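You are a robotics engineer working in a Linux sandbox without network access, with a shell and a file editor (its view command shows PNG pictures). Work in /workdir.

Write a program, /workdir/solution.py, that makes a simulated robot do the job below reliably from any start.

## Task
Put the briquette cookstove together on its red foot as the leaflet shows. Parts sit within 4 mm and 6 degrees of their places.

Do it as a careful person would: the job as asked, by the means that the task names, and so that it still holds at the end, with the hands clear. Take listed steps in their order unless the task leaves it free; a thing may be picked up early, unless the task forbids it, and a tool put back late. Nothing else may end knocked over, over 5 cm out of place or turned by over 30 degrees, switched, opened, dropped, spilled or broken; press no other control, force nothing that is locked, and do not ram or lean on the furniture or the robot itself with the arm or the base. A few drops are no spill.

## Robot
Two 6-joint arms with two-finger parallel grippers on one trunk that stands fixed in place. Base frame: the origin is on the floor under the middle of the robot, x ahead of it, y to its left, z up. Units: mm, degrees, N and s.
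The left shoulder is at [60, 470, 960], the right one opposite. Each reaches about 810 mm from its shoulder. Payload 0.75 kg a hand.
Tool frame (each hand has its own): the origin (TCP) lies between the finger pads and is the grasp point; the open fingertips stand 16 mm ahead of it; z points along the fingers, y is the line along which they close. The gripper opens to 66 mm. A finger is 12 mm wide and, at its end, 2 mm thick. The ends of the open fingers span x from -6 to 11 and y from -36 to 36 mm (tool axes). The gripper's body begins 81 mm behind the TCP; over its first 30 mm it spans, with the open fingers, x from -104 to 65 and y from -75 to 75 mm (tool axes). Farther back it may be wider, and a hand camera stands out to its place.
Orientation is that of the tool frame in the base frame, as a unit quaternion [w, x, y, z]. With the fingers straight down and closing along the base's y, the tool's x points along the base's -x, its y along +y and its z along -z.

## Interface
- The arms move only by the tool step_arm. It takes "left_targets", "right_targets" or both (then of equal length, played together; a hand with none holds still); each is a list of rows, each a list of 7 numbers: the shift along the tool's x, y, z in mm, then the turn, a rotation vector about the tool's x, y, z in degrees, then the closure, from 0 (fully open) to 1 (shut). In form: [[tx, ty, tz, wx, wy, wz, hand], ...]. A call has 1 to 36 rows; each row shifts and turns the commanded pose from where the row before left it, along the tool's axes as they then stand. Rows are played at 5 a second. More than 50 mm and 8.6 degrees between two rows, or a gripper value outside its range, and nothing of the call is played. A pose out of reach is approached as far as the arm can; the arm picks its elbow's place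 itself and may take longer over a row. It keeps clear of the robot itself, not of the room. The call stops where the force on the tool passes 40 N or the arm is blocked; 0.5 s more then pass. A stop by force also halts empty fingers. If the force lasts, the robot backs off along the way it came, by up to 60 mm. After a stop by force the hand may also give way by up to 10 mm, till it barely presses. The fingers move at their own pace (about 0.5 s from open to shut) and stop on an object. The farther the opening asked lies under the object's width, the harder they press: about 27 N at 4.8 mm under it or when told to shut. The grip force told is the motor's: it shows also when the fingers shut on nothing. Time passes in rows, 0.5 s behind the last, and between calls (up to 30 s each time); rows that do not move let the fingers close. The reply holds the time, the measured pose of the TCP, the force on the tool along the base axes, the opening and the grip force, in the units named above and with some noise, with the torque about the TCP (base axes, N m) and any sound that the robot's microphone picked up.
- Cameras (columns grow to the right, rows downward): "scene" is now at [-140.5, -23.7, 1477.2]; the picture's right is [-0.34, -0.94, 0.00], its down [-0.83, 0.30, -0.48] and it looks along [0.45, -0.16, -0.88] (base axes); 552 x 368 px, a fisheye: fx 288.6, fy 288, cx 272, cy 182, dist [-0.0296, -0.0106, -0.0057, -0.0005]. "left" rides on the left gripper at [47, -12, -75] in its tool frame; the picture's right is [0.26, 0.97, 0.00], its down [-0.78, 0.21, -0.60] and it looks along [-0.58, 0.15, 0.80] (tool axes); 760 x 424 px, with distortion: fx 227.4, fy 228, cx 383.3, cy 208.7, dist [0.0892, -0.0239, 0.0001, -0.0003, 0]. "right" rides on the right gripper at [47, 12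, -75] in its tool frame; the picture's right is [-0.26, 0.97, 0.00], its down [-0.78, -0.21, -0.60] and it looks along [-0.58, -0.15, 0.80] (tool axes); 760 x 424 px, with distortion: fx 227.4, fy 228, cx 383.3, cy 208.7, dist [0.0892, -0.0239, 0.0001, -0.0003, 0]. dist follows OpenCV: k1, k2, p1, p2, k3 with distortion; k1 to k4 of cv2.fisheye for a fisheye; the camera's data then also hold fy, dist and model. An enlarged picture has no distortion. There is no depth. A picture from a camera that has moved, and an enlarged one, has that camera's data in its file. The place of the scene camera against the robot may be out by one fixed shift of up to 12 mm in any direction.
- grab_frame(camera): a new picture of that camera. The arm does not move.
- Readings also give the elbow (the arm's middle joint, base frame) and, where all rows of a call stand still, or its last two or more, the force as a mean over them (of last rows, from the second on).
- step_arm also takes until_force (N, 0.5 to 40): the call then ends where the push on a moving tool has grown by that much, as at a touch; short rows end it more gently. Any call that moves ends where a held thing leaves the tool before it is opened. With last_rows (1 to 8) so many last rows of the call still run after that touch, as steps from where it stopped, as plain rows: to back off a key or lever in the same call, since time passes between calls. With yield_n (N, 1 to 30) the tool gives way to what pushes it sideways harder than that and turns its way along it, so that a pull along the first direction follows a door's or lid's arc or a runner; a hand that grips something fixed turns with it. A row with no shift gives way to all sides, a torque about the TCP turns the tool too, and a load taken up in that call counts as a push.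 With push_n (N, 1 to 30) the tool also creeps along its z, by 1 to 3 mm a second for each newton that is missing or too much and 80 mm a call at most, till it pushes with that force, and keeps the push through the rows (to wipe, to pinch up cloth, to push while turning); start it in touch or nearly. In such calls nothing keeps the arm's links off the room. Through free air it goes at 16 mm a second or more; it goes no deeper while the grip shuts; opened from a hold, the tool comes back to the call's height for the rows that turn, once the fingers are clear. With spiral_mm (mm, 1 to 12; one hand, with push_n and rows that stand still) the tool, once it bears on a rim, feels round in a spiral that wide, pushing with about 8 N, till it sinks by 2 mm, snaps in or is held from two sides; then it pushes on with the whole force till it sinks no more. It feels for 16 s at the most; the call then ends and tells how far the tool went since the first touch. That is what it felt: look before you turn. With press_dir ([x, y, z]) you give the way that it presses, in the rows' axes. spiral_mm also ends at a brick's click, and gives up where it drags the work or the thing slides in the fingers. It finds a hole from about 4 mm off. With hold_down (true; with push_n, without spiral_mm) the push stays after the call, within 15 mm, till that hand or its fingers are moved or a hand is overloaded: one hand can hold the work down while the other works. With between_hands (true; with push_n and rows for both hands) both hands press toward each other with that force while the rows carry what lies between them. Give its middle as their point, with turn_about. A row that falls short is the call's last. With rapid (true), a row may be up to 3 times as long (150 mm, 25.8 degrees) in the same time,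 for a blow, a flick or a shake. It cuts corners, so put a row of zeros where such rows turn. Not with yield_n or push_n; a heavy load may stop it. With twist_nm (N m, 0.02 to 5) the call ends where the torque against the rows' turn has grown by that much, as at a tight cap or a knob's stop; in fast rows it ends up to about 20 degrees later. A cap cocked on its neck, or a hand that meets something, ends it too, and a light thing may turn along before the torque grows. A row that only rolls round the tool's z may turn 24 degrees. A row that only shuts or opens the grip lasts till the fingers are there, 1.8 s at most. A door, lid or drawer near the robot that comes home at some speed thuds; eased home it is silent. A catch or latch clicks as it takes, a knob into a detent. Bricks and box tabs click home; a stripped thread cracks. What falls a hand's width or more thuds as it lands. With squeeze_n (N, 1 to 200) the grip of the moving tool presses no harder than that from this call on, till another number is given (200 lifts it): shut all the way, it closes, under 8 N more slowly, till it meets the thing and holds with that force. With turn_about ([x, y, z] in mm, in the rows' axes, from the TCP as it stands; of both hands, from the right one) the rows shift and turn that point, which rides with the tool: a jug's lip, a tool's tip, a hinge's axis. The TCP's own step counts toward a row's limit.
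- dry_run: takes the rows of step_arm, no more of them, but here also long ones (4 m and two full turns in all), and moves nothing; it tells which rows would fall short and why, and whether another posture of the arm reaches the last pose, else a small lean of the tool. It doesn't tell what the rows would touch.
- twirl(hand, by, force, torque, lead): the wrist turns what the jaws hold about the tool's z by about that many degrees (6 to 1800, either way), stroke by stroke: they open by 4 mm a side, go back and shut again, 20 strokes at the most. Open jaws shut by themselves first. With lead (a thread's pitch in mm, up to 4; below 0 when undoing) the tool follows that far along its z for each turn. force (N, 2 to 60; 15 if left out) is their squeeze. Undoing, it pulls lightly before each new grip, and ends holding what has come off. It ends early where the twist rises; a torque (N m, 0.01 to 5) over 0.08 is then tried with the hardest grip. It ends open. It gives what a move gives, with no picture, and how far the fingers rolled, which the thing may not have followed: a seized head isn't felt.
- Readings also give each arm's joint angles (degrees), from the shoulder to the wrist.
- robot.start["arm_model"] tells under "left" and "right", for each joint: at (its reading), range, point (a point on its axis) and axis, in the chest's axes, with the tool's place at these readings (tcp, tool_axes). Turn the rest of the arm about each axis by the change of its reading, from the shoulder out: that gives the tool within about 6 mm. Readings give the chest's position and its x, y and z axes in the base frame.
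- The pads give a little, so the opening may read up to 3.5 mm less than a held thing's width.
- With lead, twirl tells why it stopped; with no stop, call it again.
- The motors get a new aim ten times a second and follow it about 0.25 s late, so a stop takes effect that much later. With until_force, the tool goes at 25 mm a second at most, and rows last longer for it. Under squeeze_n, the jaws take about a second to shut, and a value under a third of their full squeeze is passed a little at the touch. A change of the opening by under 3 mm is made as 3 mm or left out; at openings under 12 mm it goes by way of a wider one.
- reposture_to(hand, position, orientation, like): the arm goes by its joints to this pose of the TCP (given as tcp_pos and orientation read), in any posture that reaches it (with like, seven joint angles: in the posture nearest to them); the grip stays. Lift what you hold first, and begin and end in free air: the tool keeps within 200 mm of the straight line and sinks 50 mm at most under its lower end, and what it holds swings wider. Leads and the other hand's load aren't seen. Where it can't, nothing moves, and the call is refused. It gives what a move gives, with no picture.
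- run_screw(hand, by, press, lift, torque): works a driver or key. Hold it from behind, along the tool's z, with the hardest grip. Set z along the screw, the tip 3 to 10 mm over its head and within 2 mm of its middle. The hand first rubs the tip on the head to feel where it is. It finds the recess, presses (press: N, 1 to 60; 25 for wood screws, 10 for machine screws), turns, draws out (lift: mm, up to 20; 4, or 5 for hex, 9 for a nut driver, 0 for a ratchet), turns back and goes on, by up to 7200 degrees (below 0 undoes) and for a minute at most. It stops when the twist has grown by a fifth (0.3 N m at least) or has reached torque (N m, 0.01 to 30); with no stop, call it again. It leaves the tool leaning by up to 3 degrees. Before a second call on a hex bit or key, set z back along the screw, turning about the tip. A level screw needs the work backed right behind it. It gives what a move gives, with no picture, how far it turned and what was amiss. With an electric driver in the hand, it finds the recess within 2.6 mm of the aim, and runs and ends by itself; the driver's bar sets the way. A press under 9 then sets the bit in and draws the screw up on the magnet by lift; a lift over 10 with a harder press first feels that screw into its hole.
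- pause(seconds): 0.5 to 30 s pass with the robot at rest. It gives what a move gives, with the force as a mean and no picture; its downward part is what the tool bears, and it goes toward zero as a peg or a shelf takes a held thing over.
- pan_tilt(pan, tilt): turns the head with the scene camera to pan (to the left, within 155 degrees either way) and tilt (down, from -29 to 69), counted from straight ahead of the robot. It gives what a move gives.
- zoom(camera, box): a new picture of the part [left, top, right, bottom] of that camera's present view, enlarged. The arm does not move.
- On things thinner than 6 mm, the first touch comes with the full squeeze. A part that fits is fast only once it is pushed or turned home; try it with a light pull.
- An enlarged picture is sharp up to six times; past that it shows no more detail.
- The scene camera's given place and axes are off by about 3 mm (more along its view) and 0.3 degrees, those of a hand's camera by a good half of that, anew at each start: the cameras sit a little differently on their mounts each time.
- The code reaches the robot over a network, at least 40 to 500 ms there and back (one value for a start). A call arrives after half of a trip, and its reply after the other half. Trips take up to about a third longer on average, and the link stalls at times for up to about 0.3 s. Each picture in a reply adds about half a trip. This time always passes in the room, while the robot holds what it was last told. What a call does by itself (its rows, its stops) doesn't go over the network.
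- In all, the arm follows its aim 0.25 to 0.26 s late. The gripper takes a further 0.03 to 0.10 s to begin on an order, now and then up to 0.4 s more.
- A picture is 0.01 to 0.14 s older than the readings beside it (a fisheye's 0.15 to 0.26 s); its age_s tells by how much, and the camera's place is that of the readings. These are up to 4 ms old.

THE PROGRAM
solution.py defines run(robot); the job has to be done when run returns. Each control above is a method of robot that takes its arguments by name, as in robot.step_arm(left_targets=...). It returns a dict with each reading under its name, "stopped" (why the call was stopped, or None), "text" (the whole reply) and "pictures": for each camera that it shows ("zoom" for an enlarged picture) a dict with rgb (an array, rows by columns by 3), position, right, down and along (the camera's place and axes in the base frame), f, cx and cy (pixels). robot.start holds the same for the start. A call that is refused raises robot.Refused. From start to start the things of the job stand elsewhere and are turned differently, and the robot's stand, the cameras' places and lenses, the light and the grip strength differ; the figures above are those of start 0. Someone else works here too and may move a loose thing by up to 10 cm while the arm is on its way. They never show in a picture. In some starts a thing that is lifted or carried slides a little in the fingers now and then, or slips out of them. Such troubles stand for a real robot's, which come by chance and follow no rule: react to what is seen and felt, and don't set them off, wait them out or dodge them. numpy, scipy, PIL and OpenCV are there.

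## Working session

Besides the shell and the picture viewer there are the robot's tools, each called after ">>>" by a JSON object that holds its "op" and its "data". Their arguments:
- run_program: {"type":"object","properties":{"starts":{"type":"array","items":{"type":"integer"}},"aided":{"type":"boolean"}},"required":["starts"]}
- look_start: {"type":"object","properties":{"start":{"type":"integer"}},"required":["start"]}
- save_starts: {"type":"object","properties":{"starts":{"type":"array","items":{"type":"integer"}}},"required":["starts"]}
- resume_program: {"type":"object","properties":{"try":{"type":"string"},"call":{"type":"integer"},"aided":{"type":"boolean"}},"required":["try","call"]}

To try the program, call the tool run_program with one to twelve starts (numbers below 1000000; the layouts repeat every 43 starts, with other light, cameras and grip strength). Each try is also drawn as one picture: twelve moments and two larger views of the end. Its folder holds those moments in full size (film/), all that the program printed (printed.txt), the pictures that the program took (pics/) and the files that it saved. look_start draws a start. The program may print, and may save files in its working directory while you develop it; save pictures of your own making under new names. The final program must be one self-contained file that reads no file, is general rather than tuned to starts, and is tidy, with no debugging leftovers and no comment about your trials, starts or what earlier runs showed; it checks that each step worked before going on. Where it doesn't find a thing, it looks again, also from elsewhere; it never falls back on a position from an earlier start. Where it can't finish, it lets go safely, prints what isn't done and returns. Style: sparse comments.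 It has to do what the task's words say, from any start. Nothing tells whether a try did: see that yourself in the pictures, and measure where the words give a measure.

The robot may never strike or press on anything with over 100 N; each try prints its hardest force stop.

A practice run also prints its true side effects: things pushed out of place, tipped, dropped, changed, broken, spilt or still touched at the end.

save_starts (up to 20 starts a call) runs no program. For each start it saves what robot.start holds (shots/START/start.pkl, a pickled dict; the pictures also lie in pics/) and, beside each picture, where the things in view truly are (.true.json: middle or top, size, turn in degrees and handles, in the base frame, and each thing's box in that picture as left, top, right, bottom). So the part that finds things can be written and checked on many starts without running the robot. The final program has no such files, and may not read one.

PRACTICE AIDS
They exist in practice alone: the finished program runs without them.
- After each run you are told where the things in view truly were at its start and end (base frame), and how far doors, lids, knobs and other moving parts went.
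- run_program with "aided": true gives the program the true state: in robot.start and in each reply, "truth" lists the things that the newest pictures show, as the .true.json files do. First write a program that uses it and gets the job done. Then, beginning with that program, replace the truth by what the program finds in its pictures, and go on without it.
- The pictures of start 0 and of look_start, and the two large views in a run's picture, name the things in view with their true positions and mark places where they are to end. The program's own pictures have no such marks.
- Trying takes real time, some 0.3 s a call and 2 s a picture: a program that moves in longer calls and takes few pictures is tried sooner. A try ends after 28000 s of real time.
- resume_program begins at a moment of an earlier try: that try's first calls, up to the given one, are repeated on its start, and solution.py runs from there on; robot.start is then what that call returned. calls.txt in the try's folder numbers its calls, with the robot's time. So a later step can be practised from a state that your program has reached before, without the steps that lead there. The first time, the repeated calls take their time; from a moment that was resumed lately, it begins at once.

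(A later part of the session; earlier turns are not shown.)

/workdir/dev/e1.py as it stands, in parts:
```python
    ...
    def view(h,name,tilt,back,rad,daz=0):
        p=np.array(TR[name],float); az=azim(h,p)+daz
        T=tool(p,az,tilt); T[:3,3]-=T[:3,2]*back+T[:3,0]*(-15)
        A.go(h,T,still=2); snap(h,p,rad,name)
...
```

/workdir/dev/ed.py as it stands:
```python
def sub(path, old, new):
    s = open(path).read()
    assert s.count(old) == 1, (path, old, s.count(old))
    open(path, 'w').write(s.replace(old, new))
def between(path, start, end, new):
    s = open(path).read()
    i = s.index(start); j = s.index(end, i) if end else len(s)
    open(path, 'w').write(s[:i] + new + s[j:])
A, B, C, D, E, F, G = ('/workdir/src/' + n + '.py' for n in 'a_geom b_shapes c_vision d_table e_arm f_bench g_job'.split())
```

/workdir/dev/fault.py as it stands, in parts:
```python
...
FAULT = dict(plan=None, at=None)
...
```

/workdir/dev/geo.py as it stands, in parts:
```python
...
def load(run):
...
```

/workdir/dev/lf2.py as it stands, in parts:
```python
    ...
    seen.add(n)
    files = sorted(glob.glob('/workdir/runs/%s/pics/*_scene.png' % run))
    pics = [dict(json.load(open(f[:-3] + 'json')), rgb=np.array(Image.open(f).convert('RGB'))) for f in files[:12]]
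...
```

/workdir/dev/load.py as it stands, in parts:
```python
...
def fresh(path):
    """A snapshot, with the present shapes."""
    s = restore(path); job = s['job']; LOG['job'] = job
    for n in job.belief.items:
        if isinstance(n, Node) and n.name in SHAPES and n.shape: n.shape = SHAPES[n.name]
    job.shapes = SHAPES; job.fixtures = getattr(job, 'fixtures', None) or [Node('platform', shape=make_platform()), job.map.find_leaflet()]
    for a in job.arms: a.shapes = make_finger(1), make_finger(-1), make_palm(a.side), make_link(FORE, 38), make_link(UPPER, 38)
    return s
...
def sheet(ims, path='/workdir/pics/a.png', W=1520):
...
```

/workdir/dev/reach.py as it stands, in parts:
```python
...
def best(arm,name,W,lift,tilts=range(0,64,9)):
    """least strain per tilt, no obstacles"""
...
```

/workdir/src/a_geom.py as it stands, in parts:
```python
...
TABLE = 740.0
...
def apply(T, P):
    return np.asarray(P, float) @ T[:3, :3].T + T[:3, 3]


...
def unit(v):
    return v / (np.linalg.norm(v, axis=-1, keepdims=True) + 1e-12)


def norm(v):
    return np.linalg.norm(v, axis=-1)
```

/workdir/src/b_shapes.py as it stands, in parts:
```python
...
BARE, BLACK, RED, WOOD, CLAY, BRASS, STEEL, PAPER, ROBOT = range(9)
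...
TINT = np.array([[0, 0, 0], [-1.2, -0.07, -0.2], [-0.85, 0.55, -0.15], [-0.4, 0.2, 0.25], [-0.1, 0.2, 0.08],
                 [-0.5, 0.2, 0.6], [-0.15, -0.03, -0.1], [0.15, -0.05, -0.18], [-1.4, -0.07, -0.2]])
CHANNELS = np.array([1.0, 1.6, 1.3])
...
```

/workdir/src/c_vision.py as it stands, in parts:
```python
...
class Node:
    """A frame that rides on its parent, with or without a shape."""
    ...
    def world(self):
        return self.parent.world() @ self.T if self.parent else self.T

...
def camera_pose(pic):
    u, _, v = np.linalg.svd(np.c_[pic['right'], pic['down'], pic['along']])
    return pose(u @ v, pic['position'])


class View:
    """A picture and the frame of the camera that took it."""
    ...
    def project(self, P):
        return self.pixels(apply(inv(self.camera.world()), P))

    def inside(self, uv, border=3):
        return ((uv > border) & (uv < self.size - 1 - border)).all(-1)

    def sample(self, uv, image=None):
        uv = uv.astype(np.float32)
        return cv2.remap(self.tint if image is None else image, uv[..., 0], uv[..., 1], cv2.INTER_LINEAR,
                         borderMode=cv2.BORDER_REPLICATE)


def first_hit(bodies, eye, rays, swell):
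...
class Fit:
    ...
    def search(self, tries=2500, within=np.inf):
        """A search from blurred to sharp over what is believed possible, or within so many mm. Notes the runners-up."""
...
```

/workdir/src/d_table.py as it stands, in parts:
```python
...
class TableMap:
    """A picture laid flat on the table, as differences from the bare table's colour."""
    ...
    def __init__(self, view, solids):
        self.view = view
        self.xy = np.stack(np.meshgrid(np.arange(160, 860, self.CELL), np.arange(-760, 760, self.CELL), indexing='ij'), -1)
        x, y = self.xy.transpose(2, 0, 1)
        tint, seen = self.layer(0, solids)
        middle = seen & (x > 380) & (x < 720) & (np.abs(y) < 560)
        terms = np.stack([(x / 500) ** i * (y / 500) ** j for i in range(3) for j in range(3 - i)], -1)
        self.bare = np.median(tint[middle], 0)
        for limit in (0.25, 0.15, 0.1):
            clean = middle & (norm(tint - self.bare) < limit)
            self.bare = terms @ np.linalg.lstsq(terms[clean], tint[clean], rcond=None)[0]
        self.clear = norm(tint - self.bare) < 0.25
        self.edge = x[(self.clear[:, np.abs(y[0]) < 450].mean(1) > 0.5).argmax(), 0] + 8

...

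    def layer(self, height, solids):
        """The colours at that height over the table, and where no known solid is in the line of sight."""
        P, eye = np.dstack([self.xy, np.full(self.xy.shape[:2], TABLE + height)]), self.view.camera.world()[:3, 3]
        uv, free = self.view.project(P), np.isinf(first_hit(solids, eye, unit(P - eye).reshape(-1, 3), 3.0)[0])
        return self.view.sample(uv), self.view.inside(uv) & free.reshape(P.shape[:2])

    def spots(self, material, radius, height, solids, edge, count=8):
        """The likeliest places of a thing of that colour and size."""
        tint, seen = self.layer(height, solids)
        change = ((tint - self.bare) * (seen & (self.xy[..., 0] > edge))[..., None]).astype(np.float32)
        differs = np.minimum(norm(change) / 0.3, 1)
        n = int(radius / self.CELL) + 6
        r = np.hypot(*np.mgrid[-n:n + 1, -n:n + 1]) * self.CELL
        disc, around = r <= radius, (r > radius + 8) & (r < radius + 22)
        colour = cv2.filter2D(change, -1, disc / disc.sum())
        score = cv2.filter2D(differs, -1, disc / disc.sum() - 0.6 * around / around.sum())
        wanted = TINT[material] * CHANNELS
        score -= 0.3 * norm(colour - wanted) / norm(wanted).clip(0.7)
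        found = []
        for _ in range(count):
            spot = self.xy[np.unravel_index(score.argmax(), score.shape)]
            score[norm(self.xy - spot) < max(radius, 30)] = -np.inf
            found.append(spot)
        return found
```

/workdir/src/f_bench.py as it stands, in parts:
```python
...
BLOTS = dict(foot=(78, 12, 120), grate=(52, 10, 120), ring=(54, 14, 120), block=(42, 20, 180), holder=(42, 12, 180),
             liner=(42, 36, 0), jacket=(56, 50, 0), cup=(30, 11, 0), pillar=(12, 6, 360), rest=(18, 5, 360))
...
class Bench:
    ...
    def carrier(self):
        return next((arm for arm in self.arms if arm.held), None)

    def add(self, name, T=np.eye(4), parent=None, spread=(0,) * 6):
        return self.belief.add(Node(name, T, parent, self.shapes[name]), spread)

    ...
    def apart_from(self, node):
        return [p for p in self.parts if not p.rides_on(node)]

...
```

```bash
cd /workdir && for r in runs/029_start*; do echo "== $r"; grep "FAULT\|TROUBLE\|STOPPED\|MISSING \[.\+\]" $r/log.txt | cut -c1-110 | awk '{k=$0; sub(/^ *[0-9]+ +[0-9]+ /,"",k); if (seen[k]++<1) print}' ; done
```

```text
== runs/029_start44
  0    0 FAULT plan ['pillar', 'pillar', 'rest', 'rest']
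 77  133 FAULT drop pillar row 40 of 45 at [481.9 -11.5 812.9]
 79  137 TROUBLE the pillar was let fall
158  261 FAULT drop pillar row 3 of 40 at [363.6 248.8 820. ]
222  360 TROUBLE the pillar is not seen where it should be
== runs/029_start46
  0    0 FAULT plan ['pillar', 'pillar', 'rest', 'rest']
146  222 FAULT drop pillar row 1 of 52 at [376.6 383.  802.3]
148  226 TROUBLE the pillar was let fall
251  395 FAULT drop pillar row 4 of 50 at [379.4 424.9 816.9]
323  534 TROUBLE the pillar is not seen where it should be
== runs/029_start53
  0    0 FAULT plan ['cup', 'grate', 'liner', 'jacket', 'ring', 'rest']
 32   50 FAULT drop cup row 0 of 33 at [636.8 -59.5 775.8]
 34   54 TROUBLE the cup was let fall
251  388 FAULT drop grate row 14 of 25 at [524.7  70.2 869.5]
253  391 TROUBLE the grate was let fall
329  500 FAULT drop liner row 4 of 37 at [630.8 354.8 837.5]
331  503 TROUBLE the liner was let fall
369  562 MISSING ['liner']
369  562 TROUBLE the liner is not to be found
== runs/029_start54
  0    0 FAULT plan ['cup', 'grate', 'liner', 'jacket', 'ring', 'rest']
119  165 FAULT drop cup row 25 of 36 at [419.6 -64.  812.6]
121  168 TROUBLE the cup was let fall
151  212 TROUBLE the cup is not seen where it should be
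== runs/029_start55
  0    0 FAULT plan ['pillar', 'pillar', 'rest', 'rest']
193  261 FAULT drop pillar row 25 of 45 at [460.6  58.  817.1]
195  264 TROUBLE the pillar was let fall
294  424 FAULT drop pillar row 1 of 39 at [405.  274.4 798.7]
364  556 TROUBLE the pillar is not seen where it should be
== runs/029_start57
  0    0 FAULT plan ['pillar', 'pillar', 'rest', 'rest']
114  134 FAULT drop pillar row 8 of 48 at [355.4 194.5 817.4]
116  137 TROUBLE the pillar was let fall
217  294 FAULT drop pillar row 1 of 52 at [352.9 285.9 801.2]
236  317 TROUBLE the pillar is not seen where it should be
311  454 TROUBLE the fingers did not close on the pillar
== runs/029_start63
  0    0 FAULT plan ['pillar', 'pillar', 'rest', 'rest']
213  299 FAULT drop pillar row 9 of 38 at [553.2 199.5 846.7]
215  302 TROUBLE the pillar was let fall
229  314 TROUBLE no grip on the pillar serves
== runs/029_start64
  0    0 FAULT plan ['cup', 'grate', 'liner', 'jacket', 'ring', 'rest']
 33   51 FAULT drop cup row 4 of 17 at [489.   -7.8 809.4]
 35   55 TROUBLE the cup was let fall
 86  127 TROUBLE the cup does not sit right
297  425 FAULT drop grate row 21 of 35 at [460.7  94.2 872.1]
299  428 TROUBLE the grate was let fall
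336  496 MISSING ['grate']
336  496 TROUBLE the grate is not to be found
== runs/029_start65
  0    0 FAULT plan ['liner', 'jacket', 'ring', 'rest']
253  327 TROUBLE the grate is not seen where it should be
264  340 TROUBLE no grip on the grate serves
== runs/029_start66
  0    0 FAULT plan ['cup', 'grate', 'liner', 'jacket', 'ring', 'rest']
116  151 FAULT drop cup row 1 of 37 at [ 503.6 -361.7  795.4]
118  154 TROUBLE the cup was let fall
331  424 FAULT drop grate row 13 of 25 at [526.7  82.4 870.4]
333  427 TROUBLE the grate was let fall
411  541 FAULT drop liner row 33 of 34 at [428.  -18.8 861.3]
413  544 TROUBLE the liner was let fall
490  629 TROUBLE the ring has been moved
500  651 FAULT drop jacket row 22 of 41 at [ 521.9 -147.8  938.9]
502  654 TROUBLE the jacket was let fall
505  658 TROUBLE a place is out of the right arm's reach
541  708 MISSING ['jacket']
541  708 TROUBLE the jacket is not to be found
== runs/029_start67
  0    0 FAULT plan ['pillar', 'pillar', 'rest', 'rest']
182  268 FAULT drop pillar row 2 of 34 at [457.6 135.  818. ]
184  272 TROUBLE the pillar was let fall
256  378 FAULT drop pillar row 0 of 29 at [436.4 182.7 766.4]
577  935 FAULT drop rest row 29 of 42 at [ 491.5 -178.   961.9]
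579  939 TROUBLE the rest was let fall
617 1017 MISSING ['rest']
617 1017 TROUBLE the rest is not to be found
== runs/029_start68
  0    0 FAULT plan ['cup', 'grate', 'liner', 'jacket', 'ring', 'rest']
 67  102 FAULT drop cup row 12 of 55 at [441.4 448.6 845.1]
 69  106 TROUBLE the cup was let fall
299  402 FAULT drop grate row 12 of 33 at [513.8 149.8 872.7]
301  405 TROUBLE the grate was let fall
371  511 FAULT drop liner row 23 of 36 at [376.8 -12.6 882.9]
373  514 TROUBLE the liner was let fall
444  620 FAULT drop jacket row 43 of 51 at [ 377.  -115.4  942.1]
446  623 TROUBLE the jacket was let fall
488  676 MISSING ['jacket']
488  676 TROUBLE the jacket is not to be found
```

```bash
cd /workdir && for n in 44 46 53 54 55 57 63 64 66 67 68; do echo "== $n"; grep "TRUTH" runs/029_start$n/log.txt | python -c "
import sys,re
seen=set()
for l in sys.stdin:
    for p in l.split('TRUTH')[1].split(';'):
        m=re.search(r't(\d+)$',p.strip())
        if m and int(m[1])>4 and p not in seen: seen.add(p); print(l[:9],p)
" | head -5; done; awk '$1>=158 && $1<=235' runs/029_start44/log.txt | grep -v TRUTH | cut -c1-150 | head -40
```

```text
== 44
 94  151   pillar [616, 112, 746] y-168 t90
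172  276   pillar [424, 339, 746] y118 t90
== 46
161  243   pillar [441, 369, 746] y113 t90
273  427   pillar [353, 450, 772] y-148 t90
330  546   pillar [355, 451, 772] y-148 t90
== 53
266  403   grate [519, 66, 755] y20 t7
369  562   liner [634, 254, 777] y3 t90
== 54
146  202   cup [408, -34, 773] y-157 t19
== 55
207  276   pillar [374, 134, 746] y-15 t90
317  461   pillar [413, 249, 772] y-142 t90
371  570   pillar [413, 250, 772] y-142 t90
== 57
128  153   pillar [284, 185, 746] y-89 t90
231  308   pillar [328, 226, 772] y-44 t90
322  466   pillar [328, 225, 772] y-61 t90
382  552   pillar [327, 224, 772] y-62 t90
== 63
226  314   pillar [512, 217, 746] y-120 t90
== 64
336  496   grate [452, 81, 765] y151 t15
== 66
346  438   grate [510, 99, 755] y9 t7
541  708   rest [355, -238, 770] y-85 t10
541  708   rest [359, -281, 770] y-85 t10
541  708   rest [363, -334, 770] y-85 t10
== 67
== 68
488  676   liner [342, -83, 847] y126 t180
488  676   jacket [617, -271, 790] y-126 t90
158  261 FAULT drop pillar row 3 of 40 at [363.6 248.8 820. ]
160  264 TROUBLE the pillar was let fall
172  276 MISSING []
175  276 plan left pillar 0.84 width 12 low 30 tilt 18.0
177  287    look026 pillar [27.2] |l 0.78/54 d1.6,0.3 all 0.89 m0.83 firm 0.65
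177  287    look027 pillar [28.0] |l 0.78/54 d1.6,0.3 all 0.89 m0.83 firm 0.65
180  293    look028 pillar [2.8] |l 0.98/65 d0.4,0.1 all 0.98 m0.98 firm 0.93
186  301 at grip [ 0.1 -0.4 -0.7]
189  305    look029 pillar [6.1] |l 1.00/97 d1.4,0.8 all 1.00 m1.00 firm 1.00
189  305 held [-0.2 -1.   0.9 -0.7 -0.3  0.1] 10.7
194  322    look030 pillar+foot [2.2, 32.1] |l 0.99/95 d1.0,0.7|r 0.94/36 d2.6,1.1|l 0.97/93 d3.5,0.5|r 0.89/160 d2.0,0.1 all 0.88 m0.90 firm 0.91 0.7
194  322 align [-2.8  2.8 37.3] 1.32
198  328    look031 pillar+foot [2.0, 2.6] |l 1.00/96 d0.4,0.2|r 0.96/81 d0.8,0.2|l 0.96/94 d0.4,0.1|r 0.97/182 d0.6,0.1 all 0.93 m0.95 firm 0.88 0.93
198  328 align [-1.2  1.3 29.1] 0.51
202  332    look032 pillar+foot [2.0, 2.4] |l 0.96/96 d0.1,0.0|r 0.99/80 d0.5,0.0|l 0.97/90 d0.3,0.0|r 0.94/174 d0.1,0.0 all 0.92 m0.94 firm 0.92 0.90
202  332 align [-0.4  1.  22.1] 0.16
203  334    down [ 1.  -0.3 19.7] [-3.3  5.3  1.4]
204  336    down [-0.4 -0.5 16.4] [-7.7 12.9  1.1]
205  337    down [-0.1 -0.6 13.3] [-4.2  5.6  2.3]
206  338    down [-0.  -0.7  9.9] [ 0.8 -3.2  1.7]
207  339    down [-0.3 -0.4  5.8] [-3.8  4.5  1.4]
208  340    down [-0.  -0.5  3.6] [ 0.7 -2.8  2.6]
209  342    down [-0.1 -0.2  1.1] [-6.1  9.7  2. ]
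210  343    down [-0.2 -0.3  0.5] [-2.   1.6  7.1]
212  343    look033 pillar+foot [6.2, 6.5] |l 0.92/65 d0.3,0.5|r 1.00/43 d1.1,0.6|l 1.00/91 d0.6,0.0|r 0.97/165 d0.3,0.0 all 0.98 m0.97 firm 0.90 0.92
212  343 align [-0.1 -0.2 -0.4] 0.68
217  350    look034 pillar [3.6, 3.1] |l 1.00/77 d0.7,0.2|r 0.99/73 d0.4,0.3 all 0.93 m0.96 firm 0.92
217  350    look035 pillar [5.3, 5.0] |l 1.00/77 d0.6,0.5|r 0.99/73 d0.5,0.4 all 0.93 m0.96 firm 0.94
217  350 released pillar [-0.3  0.2 -0.   0.2  0.1 -0.1] 0.96
220  350 plan left pillar 0.29 width 12 low 30 tilt 9.0
222  360    look036 pillar [8.0] |l 0.03/71 d1.2,0.4 all 0.72 m-0.05 firm 0.03
222  360    look037 pillar [10.9] |l 0.03/71 d1.3,0.5 all 0.72 m-0.05 firm 0.03
222  360 TROUBLE the pillar is not seen where it should be
229  374 MISSING []
232  374 plan left pillar 0.29 width 12 low 30 tilt 9.0
234  384    look038 pillar [9.7] |l 0.03/70 d1.3,0.4 all 0.72 m-0.05 firm 0.03
234  384    look039 pillar [12.1] |l 0.04/70 d1.5,0.5 all 0.73 m-0.04 firm 0.03
234  384 TROUBLE the pillar is not seen where it should be
```

```bash
cd /workdir && export OMP_NUM_THREADS=1 && cat > dev/fv.py <<'E'
exec(open('/workdir/dev/load.py').read())
ims = []
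for spec in sys.argv[1:]:
    run, p = spec.split(':'); p = np.array(eval(p), float)
    files = sorted(glob.glob('/workdir/runs/%s/pics/*.json' % run), key=lambda f: int(os.path.basename(f).split('_')[0])); best = None
    for f in [f for f in files if 'true' not in f][-40:]:
        j = json.load(open(f))
        if abs(j['position'][2] - 1477) > 120: continue
        pic = dict(j, rgb=np.array(Image.open(f[:-4] + 'png').convert('RGB'))); v = View(pic, Node('scene', camera_pose(pic))); uv = v.project(p)
        if v.inside(uv, 40) and (best is None or v.f > best[0].f): best = v, uv
    v, uv = best; h = int(v.f * .085)
    ims.append(cv2.resize(cv2.getRectSubPix(v.pic['rgb'], (2 * h, 2 * h), tuple(uv)), (380, 380), interpolation=cv2.INTER_CUBIC))
sheet(ims)
E
python dev/fv.py 029_start44:424,339,746 029_start46:355,451,772 029_start53:634,254,777 029_start54:408,-34,773 029_start55:413,250,772 029_start57:327,224,772 029_start63:540,200,750 029_start64:452,81,765 029_start68:617,-271,790 029_start65:780,167,749
```

```text
(no output)
```

View /workdir/pics/a.png

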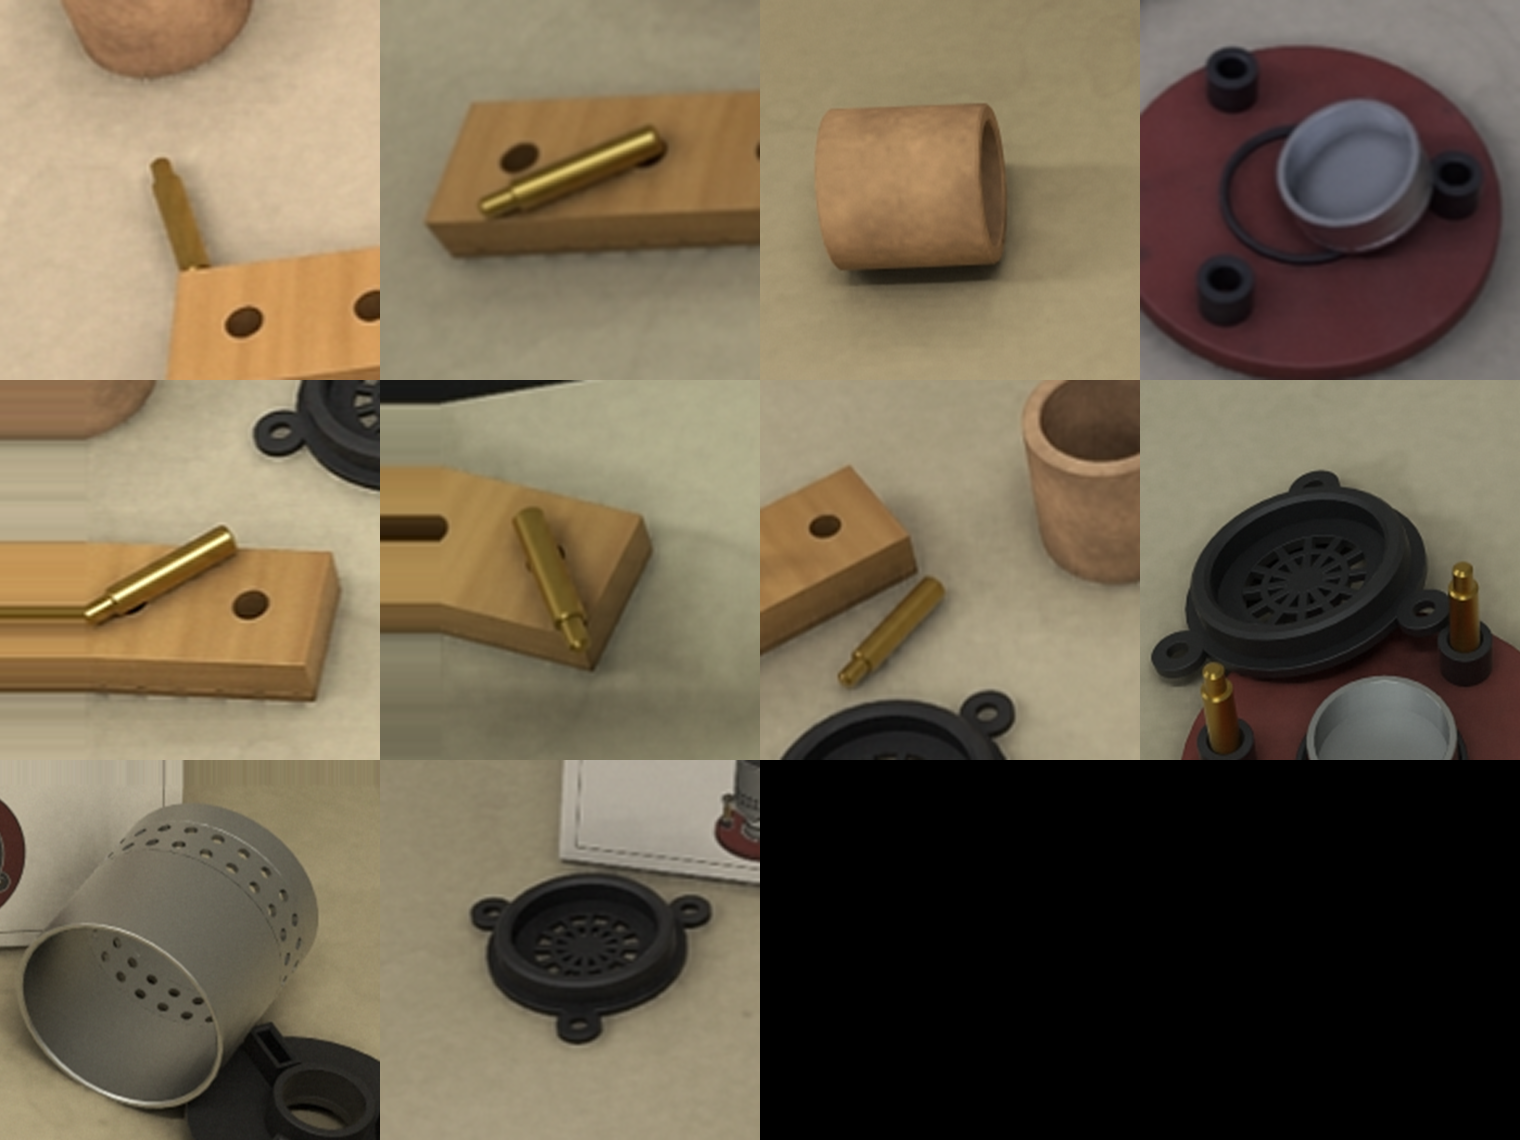

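```bash
cd /workdir && export OMP_NUM_THREADS=1 OPENBLAS_NUM_THREADS=1 && python - <<'E'
exec(open('/workdir/dev/ed.py').read())
between(D, "    def layer(self, height, solids):", None, '''    def layer(self, height, solids):
        """The colours at that height over the table, and where no known solid is in the line of sight."""
        P = np.dstack([self.xy, np.full(self.xy.shape[:2], TABLE + height)])
        uv, free = self.view.project(P), np.isinf(first_hit(solids, self.eye, unit(P - self.eye).reshape(-1, 3), 3.0)[0])
        return self.view.sample(uv), self.view.inside(uv) & free.reshape(P.shape[:2])

    def peaks(self, score, radius, count):
        for _ in range(count):
            cell = np.unravel_index(score.argmax(), score.shape)
            score[norm(self.xy - self.xy[cell]) < max(radius, 30)] = -np.inf
            yield cell

    def spots(self, material, radius, height, solids, edge):
        """The likeliest places on the bare table of a thing of that colour and size."""
        tint, seen = self.layer(height, solids)
        change = ((tint - self.bare) * (seen & (self.xy[..., 0] > edge))[..., None]).astype(np.float32)
        differs = np.minimum(norm(change) / 0.3, 1)
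        n = int(radius / self.CELL) + 6
        r = np.hypot(*np.mgrid[-n:n + 1, -n:n + 1]) * self.CELL
        disc, around = r <= radius, (r > radius + 8) & (r < radius + 22)
        colour = cv2.filter2D(change, -1, disc / disc.sum())
        score = cv2.filter2D(differs, -1, disc / disc.sum() - 0.6 * around / around.sum())
        wanted = TINT[material] * CHANNELS
        score -= 0.3 * norm(colour - wanted) / norm(wanted).clip(0.7)
        return [self.xy[cell] for cell in self.peaks(score, radius, 8)]

    def glimpses(self, material, radius, solids, edge):
        """Points of the table or the solids that show that material's colour rather than their own."""
        P = np.dstack([self.xy, np.full(self.xy.shape[:2], TABLE)])
        rays, (tint, seen) = unit(P - self.eye), self.layer(0, [])
        depth, ground = (a.reshape(seen.shape) for a in first_hit(solids, self.eye, rays.reshape(-1, 3), 1.0)[:2])
        own, wanted = (norm((tint - self.bare - TINT[m] * CHANNELS) * (0.3, 1, 1)) for m in (ground, material))
        seen &= (ground != ROBOT) & (self.xy[..., 0] > edge) & (np.abs(self.xy[..., 1]) < 720)
        score = cv2.GaussianBlur(np.clip((own - wanted) / 0.1, 0, 1) * np.exp(-wanted / 0.3) * seen, (0, 0), 0.6 * radius / self.CELL)
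        self.score = score.copy()
        points = self.eye + rays * np.minimum(depth, norm(P - self.eye))[..., None]
        return [points[cell] for cell in self.peaks(score, radius, 5)]
''')
sub(D, "        self.view = view\n", "        self.view, self.eye = view, view.camera.world()[:3, 3]\n")
E
cat > dev/gl.py <<'E'
exec(open('/workdir/dev/load.py').read())
import re
note = lambda *a: None
ims = []
for d in sorted(glob.glob('/workdir/runs/029_start*')):
    log = open(d + '/log.txt').read(); snaps = sorted(glob.glob(d + '/snap*'))
    for m in re.finditer(r'(\d+) +\d+ FAULT drop (\w+) row .* at \[(.*)\]', log):
        job = fresh(d + '/snap%04d_drop.pkl' % int(m[1]))['job']; arm = job.carrier(); part = arm.held
        t = re.search(r'(\d+) +\d+ TRUTH (.*)', log[m.end():]); 
        cands = [(np.array(eval(c)), int(tt)) for c, tt in re.findall(m[2] + r' (\[.*?\]) y\S+ t(\d+)', t[2])]
        cands = [c for c in cands if all(norm(apply(p.world(), p.shape.centre) - c[0]) > 8 for p in job.parts if p is not part and p.name == part.name)]
        files = sorted(glob.glob(d + '/pics/*_scene.png'), key=lambda f: int(os.path.basename(f).split('_')[0]))
        f = [f for f in files if int(os.path.basename(f).split('_')[0]) <= int(t[1])][-1]
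        pic = dict(json.load(open(f[:-3] + 'json')), rgb=np.array(Image.open(f).convert('RGB')))
        job.parts = job.apart_from(part); solids = job.parts + job.fixtures[1:]
        table = TableMap(View(pic, job.scene), solids)
        G = table.glimpses(part.shape.material, BLOTS[part.name][0], solids, job.map.edge)
        off = [int(norm(np.cross(cands[0][0] - table.eye, unit(g - table.eye)))) for g in G] if cands else None
        print(d[-7:], part.name, cands, off, os.path.basename(f), t[1])
        ims.append(np.repeat((np.clip(table.score / table.score.max(), 0, 1) * 255).astype(np.uint8)[::-1, ::-1, None], 3, 2))
sheet(ims)
E
ls runs/029_start44/pics | head -8; python dev/gl.py
```

```text
000_left.json
000_left.png
000_right.json
000_right.png
000_scene.json
000_scene.png
006_scene.json
006_scene.png
start44 pillar [(array([616, 112, 746]), 90)] [219, 492, 538, 446, 235] 021_scene.png 94
start44 pillar [(array([424, 339, 746]), 90)] [69, 128, 619, 87, 658] 113_scene.png 172
start46 pillar [(array([364, 476, 778]), 0), (array([367, 428, 778]), 0), (array([441, 369, 746]), 90)] [89, 534, 433, 464, 487] 021_scene.png 161
start46 pillar [(array([364, 476, 778]), 0), (array([353, 450, 772]), 90), (array([471, -22, 786]), 0)] [43, 93, 679, 636, 54] 187_scene.png 273
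start53 cup [(array([632, -71, 751]), 0)] [592, 597, 604, 611, 617] 022_scene.png 45
start53 grate [(array([519,  66, 755]), 7)] [116, 503, 134, 74, 517] 055_scene.png 266
start53 liner [(array([634, 254, 777]), 90)] [97, 103, 97, 133, 66] 303_scene.png 369
start54 cup [(array([408, -34, 773]), 19)] [496, 496, 502, 507, 501] 021_scene.png 146
start55 pillar [(array([407, 260, 778]), 0), (array([374, 134, 746]), 90)] [32, 219, 217, 566, 342] 021_scene.png 207
start55 pillar [(array([409, 308, 778]), 0), (array([413, 249, 772]), 90)] [31, 174, 83, 612, 557] 238_scene.png 317
start57 pillar [(array([284, 185, 746]), 90)] [89, 456, 255, 202, 225] 021_scene.png 128
start57 pillar [(array([328, 226, 772]), 90)] [62, 56, 12, 484, 516] 150_scene.png 231
start63 pillar [(array([512, 217, 746]), 90)] [66, 514, 313, 299, 270] 022_scene.png 226
start64 cup [(array([483, -12, 751]), 0)] [571, 492, 492, 561, 552] 021_scene.png 46
start64 grate [(array([452,  81, 765]), 15)] [121, 106, 84, 125, 153] 110_scene.png 336
start66 cup [(array([ 493, -352,  751]), 0)] [325, 308, 357, 346, 377] 020_scene.png 129
start66 grate [(array([510,  99, 755]), 7)] [87, 52, 101, 108, 61] 150_scene.png 346
start66 liner [(array([413, -11, 847]), 0)] [278, 289, 269, 261, 249] 383_scene.png 424
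start66 jacket [] None 541_scene.png 541
start67 pillar [(array([409, 223, 778]), 0), (array([428, 179, 778]), 0), (array([447, 135, 778]), 0)] [98, 550, 287, 293, 282] 022_scene.png 196
start67 pillar [(array([408, 225, 778]), 0), (array([428, 180, 778]), 0), (array([396, -78, 786]), 0)] [101, 53, 554, 606, 579] 227_scene.png 271
start67 rest [(array([ 400, -409,  770]), 0), (array([ 409, -456,  770]), 0)] [780, 800, 798, 794, 811] 307_scene.png 617
start68 cup [(array([440, 434, 751]), 0)] [223, 213, 233, 244, 255] 022_scene.png 80
start68 grate [(array([503, 141, 749]), 0)] [92, 457, 474, 96, 48] 096_scene.png 313
start68 liner [(array([342, -83, 847]), 180)] [203, 219, 190, 186, 225] 425_scene.png 488
start68 jacket [(array([ 617, -271,  790]), 90)] [755, 745, 765, 777, 236] 425_scene.png 488
```

```bash
cd /workdir && ls && wc -l src/* && cat mk.sh && cat src/a_geom.py src/b_shapes.py
```

```text
bak
dev
lay.py
mk.sh
pics
runs
shots
solution.py
src
src_old
start0
   98 src/a_geom.py
  211 src/b_shapes.py
  386 src/c_vision.py
   69 src/d_table.py
  227 src/e_arm.py
  396 src/f_bench.py
  574 src/g_job.py
 1961 total
#!/bin/bash
cd /workdir; cat src/[a-y]_*.py > solution.py
[ "$1" = final ] || cat dev/hook.py $@ >> solution.py
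python -c "import ast;ast.parse(open('/workdir/solution.py').read())"
"""Assembles the ring briquette cookstove: all parts are located by fitting their edges in the cameras' pictures."""
from collections import Counter, namedtuple
from contextlib import suppress
from itertools import product

import cv2
import numpy as np
from scipy.linalg import eigh
from scipy.spatial import ConvexHull
from scipy.spatial.transform import Rotation

TABLE = 740.0
UP = np.array([0.0, 0.0, 1.0])


# ---------------------------------------------------------------- geometry

def rotvec(v):
    return cv2.Rodrigues(np.asarray(v, float).reshape(3, 1))[0]


def turn_of(R):
    return Rotation.from_matrix(R).as_rotvec()


def rot_z(deg):
    c, s = np.cos(np.radians(deg)), np.sin(np.radians(deg))
    return np.array([[c, -s, 0], [s, c, 0], [0, 0, 1.0]])


def rot_y(deg):
    c, s = np.cos(np.radians(deg)), np.sin(np.radians(deg))
    return np.array([[c, 0, s], [0, 1.0, 0], [-s, 0, c]])


def pose(R=None, p=(0, 0, 0)):
    T = np.eye(4)
    T[:3, 3] = p
    if R is not None:
        T[:3, :3] = R
    return T


def flat(x, y, z, yaw=0.0):
    return pose(rot_z(yaw), (x, y, z))


def inv(T):
    return pose(T[:3, :3].T, -T[:3, :3].T @ T[:3, 3])


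def screw(d):
    return pose(rotvec(np.radians(d[3:])), d[:3])


def unscrew(T):
    return np.r_[T[:3, 3], np.degrees(turn_of(T[:3, :3]))]


def adjoint(T):
    R = T[:3, :3]
    return np.block([[R, np.radians(np.cross(T[:3, 3], R.T).T)], [np.zeros((3, 3)), R]])


def apply(T, P):
    return np.asarray(P, float) @ T[:3, :3].T + T[:3, 3]


def shifted(T, d):
    return pose(T[:3, :3], T[:3, 3] + d)


def yaw_of(T):
    return np.degrees(np.arctan2(T[1, 0] - T[0, 1], T[0, 0] + T[1, 1]))


def lean_of(T):
    return np.degrees(np.arccos(np.clip(T[2, 2], -1, 1)))


def bearing(d):
    return np.degrees(np.arctan2(d[1], d[0]))


def polar(r, deg, z=0.0):
    return np.array([r * np.cos(np.radians(deg)), r * np.sin(np.radians(deg)), z])


def wrap(deg, period=360.0):
    return (deg + period / 2) % period - period / 2


def unit(v):
    return v / (np.linalg.norm(v, axis=-1, keepdims=True) + 1e-12)


def norm(v):
    return np.linalg.norm(v, axis=-1)


# ---------------------------------------------------------------- shapes of the parts

BARE, BLACK, RED, WOOD, CLAY, BRASS, STEEL, PAPER, ROBOT = range(9)
# Brightness, red over green and green over blue of each material, as logarithms against the table's.
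TINT = np.array([[0, 0, 0], [-1.2, -0.07, -0.2], [-0.85, 0.55, -0.15], [-0.4, 0.2, 0.25], [-0.1, 0.2, 0.08],
                 [-0.5, 0.2, 0.6], [-0.15, -0.03, -0.1], [0.15, -0.05, -0.18], [-1.4, -0.07, -0.2]])
CHANNELS = np.array([1.0, 1.6, 1.3])


class Shape:
    """Solids (tubes along z, convex blocks) with the edges that a camera can see on them. Rough ones have a margin."""

    def __init__(self, material, margin=0.0):
        self.material, self.margin = material, margin
        self.tubes, self.blocks, self.rings, self.lines, self.walls = [], [], [], [], []
        self.corners, self.bore = np.zeros((0, 3)), 0

    def tube(self, outer, inner, z0, z1, at=(0, 0), material=None, rings=None, wall=True):
        self.tubes.append((at[0], at[1], outer, inner, z0, z1, self.material if material is None else material))
        self.bore = max(self.bore, inner * (not any(at)))
        if rings is None:
            rings = [(outer, z0), (outer, z1)] + ([(inner, z1)] if inner else [])
        self.rings += [(at[0], at[1], r, z) for r, z in rings]
        if wall:
            self.walls.append((at[0], at[1], outer, z0, z1))
        return self.enclose([polar(outer * 1.05, a, z) + [at[0], at[1], 0] for a in range(0, 360, 30) for z in (z0, z1)])

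    def block(self, points, material=None):
        planes = np.unique(ConvexHull(points).equations.round(4), axis=0)
        self.blocks.append((planes, self.material if material is None else material))
        return self.enclose(points)

    def box(self, size, z0, z1, T=np.eye(4)):
        x, y = size[0] / 2, size[1] / 2
        low, high = (apply(T, [(x, y, z), (-x, y, z), (-x, -y, z), (x, -y, z)]) for z in (z0, z1))
        self.lines += list(zip(low, high))
        return self.loop(low).loop(high).block(np.vstack([low, high]))

    def slot(self, size, z, T):
        x, y = size[0] / 2, size[1] / 2
        return self.loop(apply(T, [(x, y, z), (-x, y, z), (-x, -y, z), (x, -y, z)]))

    def loop(self, points):
        points = np.array(points, float)
        self.lines += list(zip(points, np.roll(points, 1, 0)))
        return self

    def enclose(self, points):
        self.corners = np.vstack([self.corners, points])
        self.centre = (self.corners.min(0) + self.corners.max(0)) / 2
        self.radius = norm(self.corners - self.centre).max()
        return self

    def edges(self, eye, gap):
        """Points along the edges and outlines as seen from eye, and their tangents."""
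        P, D = [], []
        for x, y, r, z in self.rings:
            n = max(10, int(2 * np.pi * r / gap))
            a = (np.arange(n) + 0.5) * 2 * np.pi / n
            P.append(np.c_[x + r * np.cos(a), y + r * np.sin(a), np.full(n, z)])
            D.append(np.c_[-np.sin(a), np.cos(a), np.zeros(n)])
        lines = list(self.lines)
        for x, y, r, z0, z1 in self.walls:
            d = eye[:2] - (x, y)
            if norm(d) > r * 1.02:
                for side in (1, -1):
                    p = polar(r, bearing(d) + side * np.degrees(np.arccos(r / norm(d)))) + [x, y, 0]
                    lines.append((p + z0 * UP, p + z1 * UP))
        for a, b in lines:
            n = max(1, int(norm(b - a) / gap))
            P.append(a + (b - a) * ((np.arange(n) + 0.5) / n)[:, None])
            D.append(np.tile(unit(b - a), (n, 1)))
        return np.vstack(P), np.vstack(D)

    def cast(self, eye, rays, swell=0.0):
        """Where along each ray it first meets the shape (swollen by so much), and the material there."""
        best, what = np.full(len(rays), np.inf), np.zeros(len(rays), int)

        def meet(t0, t1, material):
            t = np.where((t0 < t1) & (t0 > 0), t0, np.inf)
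            what[t < best] = material
            np.minimum(best, t, out=best)

        dz = np.where(np.abs(rays[:, 2]) < 1e-9, 1e-9, rays[:, 2])
        aa = rays[:, 0] ** 2 + rays[:, 1] ** 2 + 1e-12
        for x, y, outer, inner, z0, z1, material in self.tubes:
            o, grow = eye[:2] - (x, y), self.margin if material == ROBOT else swell
            mid = -(rays[:, :2] @ o) / aa
            miss = o @ o - mid ** 2 * aa
            half = np.sqrt(np.maximum((outer + grow) ** 2 - miss, 0) / aa)
            za, zb = (z0 - grow - eye[2]) / dz, (z1 + grow - eye[2]) / dz
            t0, t1 = np.maximum(np.minimum(za, zb), mid - half), np.minimum(np.maximum(za, zb), mid + half)
            if inner > max(grow, 0):
                hole = np.sqrt(np.maximum((inner - grow) ** 2 - miss, 0) / aa)
                meet(t0, np.minimum(t1, mid - hole), material)
                t0 = np.maximum(t0, mid + hole)
            meet(t0, t1, material)
        for planes, material in self.blocks:
            slope, grow = rays @ planes[:, :3].T, self.margin if material == ROBOT else swell
            slope[np.abs(slope) < 1e-9] = 1e-9
            t = (grow - planes[:, 3] - planes[:, :3] @ eye) / slope
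            meet(np.where(slope < 0, t, -np.inf).max(1), np.where(slope > 0, t, np.inf).min(1), material)
        return best, what

    def distance(self, P):
        best = np.full(len(P), np.inf)
        for x, y, outer, inner, z0, z1, _ in self.tubes:
            r = np.hypot(P[:, 0] - x, P[:, 1] - y)
            a = np.maximum(r - outer, inner - r) if inner else r - outer
            b = np.maximum(z0 - P[:, 2], P[:, 2] - z1)
            best = np.minimum(best, np.where((a > 0) & (b > 0), np.hypot(a, b), np.maximum(a, b)))
        for planes, _ in self.blocks:
            best = np.minimum(best, (P @ planes[:, :3].T + planes[:, 3]).max(1))
        return best

    def skin(self, gap):
        """Points spread over the surface."""
        axes = [np.arange(a - gap / 4, b + gap, gap) for a, b in zip(self.corners.min(0), self.corners.max(0))]
        P = np.stack(np.meshgrid(*axes), -1).reshape(-1, 3)
        P = P[np.abs(self.distance(P)) < 0.6 * gap]
        for _ in range(3):
            d = self.distance(P)
            P = P - d[:, None] * unit(np.stack([self.distance(P + 0.01 * e) - d for e in np.eye(3)], 1))
        return P


THIRDS = (0, 120, 240)
SOCKET_RADIUS, SLOT_RADIUS, RACK_PITCH = 60.2, 40.0, 48.0


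def make_shapes():
    foot = Shape(RED).tube(80, 0, 0, 14.4, rings=[(80, 0.5), (80, 13.3)])
    foot.tube(34.1, 30.3, 14, 17.6, material=BLACK, rings=[(34.1, 14.7), (34.1, 17.5), (30.3, 16.8), (30.3, 15.3)], wall=False)
    grate = Shape(BLACK).tube(52, 0, 0, 5, wall=False).tube(45, 39.5, 15, 18, rings=[], wall=False)
    grate.tube(46.4, 38.1, 5, 15.7, rings=[(46.4, 5), (46.4, 15.7), (38.1, 15.4), (38.1, 5)])
    ring = Shape(BLACK).tube(45.6, 40, 0, 8.5, rings=[(45.6, 0)], wall=False)
    ring.tube(56, 18, 8.5, 13.1, rings=[(56, 8.5), (56, 13.1)]).tube(22, 18, 13.1, 31)
    for a in THIRDS:
        at = polar(SOCKET_RADIUS, a)
        foot.tube(11, 6.3, 14, 32, at, BLACK, rings=[(11, 14.7), (11, 32), (6.1, 31.3)])
        grate.tube(11.4, 4.7, 0, 4.6, at)
        T = pose(rot_z(a), polar(SLOT_RADIUS, a))
        ring.box((26.6, 12.4), 13.1, 26, T).slot((22.5, 6.4), 25.3, T)
    rest = Shape(STEEL)
    half = [(10.1, 0), (10.1, 18.5), (21, 30.3), (21, 39.7)]
    outline = np.array(half + [(-x, z) for x, z in half[::-1]])
    faces = [np.c_[outline[:, 0], np.full(8, y), outline[:, 1]] for y in (-3, 3)]
    rest.loop(faces[0]).loop(faces[1]).lines.extend(zip(*faces))
    rest.block(np.vstack([f[1:7] for f in faces])).block(np.vstack([f[[0, 1, 6, 7]] for f in faces]))
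    pillar = Shape(BRASS).tube(5.8, 0, 0, 50.7).tube(3.7, 0, 50.7, 62.3, rings=[])
    pillar.tube(2.6, 0, 62.3, 64, rings=[(2.5, 64)], wall=False)
    block = Shape(WOOD).box((55, 150), 0, 26)
    holder = Shape(WOOD).box((55, 150), 0, 10)
    for k in (-1, 0, 1):
        block.rings.append((0, k * RACK_PITCH, 7, 26))
        holder.box((32, 17.5), 10, 22, flat(0, k * RACK_PITCH, 0))
    shapes = dict(
        foot=foot, grate=grate, ring=ring, rest=rest, block=block, holder=holder,
        cup=Shape(STEEL).tube(29, 26.2, 0, 22).tube(27, 0, 0, 3, rings=[], wall=False),
        pillar=pillar,
        liner=Shape(CLAY).tube(37, 29, 0, 72),
        jacket=Shape(STEEL).tube(50, 47, 0, 100))
    for shape in shapes.values():
        shape.points = shape.skin(np.clip(shape.radius / 9, 4, 8))
    return shapes


def section(z, x0, x1, y0, y1):
    return [(x, y, z) for x in (x0, x1) for y in (y0, y1)]


def make_leaflet():
    sheet = np.array([(0, 210, 0), (0, -210, 0), (134, -210, 265), (134, 210, 265)])
    return Shape(PAPER, 8.0).loop(sheet).block(np.vstack([sheet, sheet[:2] + (193, 0, 0)]))


def make_platform():
    """The robot's own deck, of which the arms keep clear by themselves."""
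    return Shape(ROBOT, 18.0).block(np.array(section(600, -200, 180, -620, 620) + section(820, -200, 180, -620, 620)))


TIP = np.array([3.3, 0, 17.2])


def make_finger(side):
    """Only the pointed end is true to shape; it shows as a black part does."""
    end, neck, *stem = (np.multiply(section(*cut), (1, side, 1)) for cut in (
        (TIP[2], TIP[0] - 5, TIP[0] + 5, -0.1, 1.5), (-35, -20.3, 18.1, 5, 25.8),
        (-37, -20, 17, 6.5, 26), (-47, -25, 26, 7.5, 33), (-54, -26, 24.5, 8.2, 33), (-59, -23, 18, 8.7, 33),
        (-60, -23, 18, 8.7, 31), (-81, -23, 18, 8.7, 31)))
    finger = Shape(BLACK, 2.0).block(np.vstack([end, neck])).loop(end[[0, 1, 3, 2]])
    finger.lines += zip(end, neck)
    finger.points = np.vstack([end, neck, finger.skin(4), Shape(ROBOT).block(np.vstack(stem[:4])).skin(9)])
    return finger.block(np.vstack(stem[:4]), ROBOT).block(np.vstack(stem[4:]), ROBOT)


def make_palm(side):
    palm = Shape(ROBOT, 8.0)
    for z0, z1, *rest in ((-81, -113, -24, 24, -78, 78), (-113, -220, -30, 30, -30, 30), (-88, -140, -106, -58, -23, 23),
                          (-115, -145, -60, -30, -15, 15), (-72, -100, 42, 67, *sorted((-side * 2, -side * 26)))):
        palm.block(np.array(section(z0, *rest) + section(z1, *rest)))
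    palm.points = np.vstack([palm.corners, palm.skin(16)])
    return palm


def make_link(length, radius):
    link = Shape(ROBOT, 12.0).tube(radius, 0, -20, length + 20)
    link.points = link.skin(30)
    return link
```

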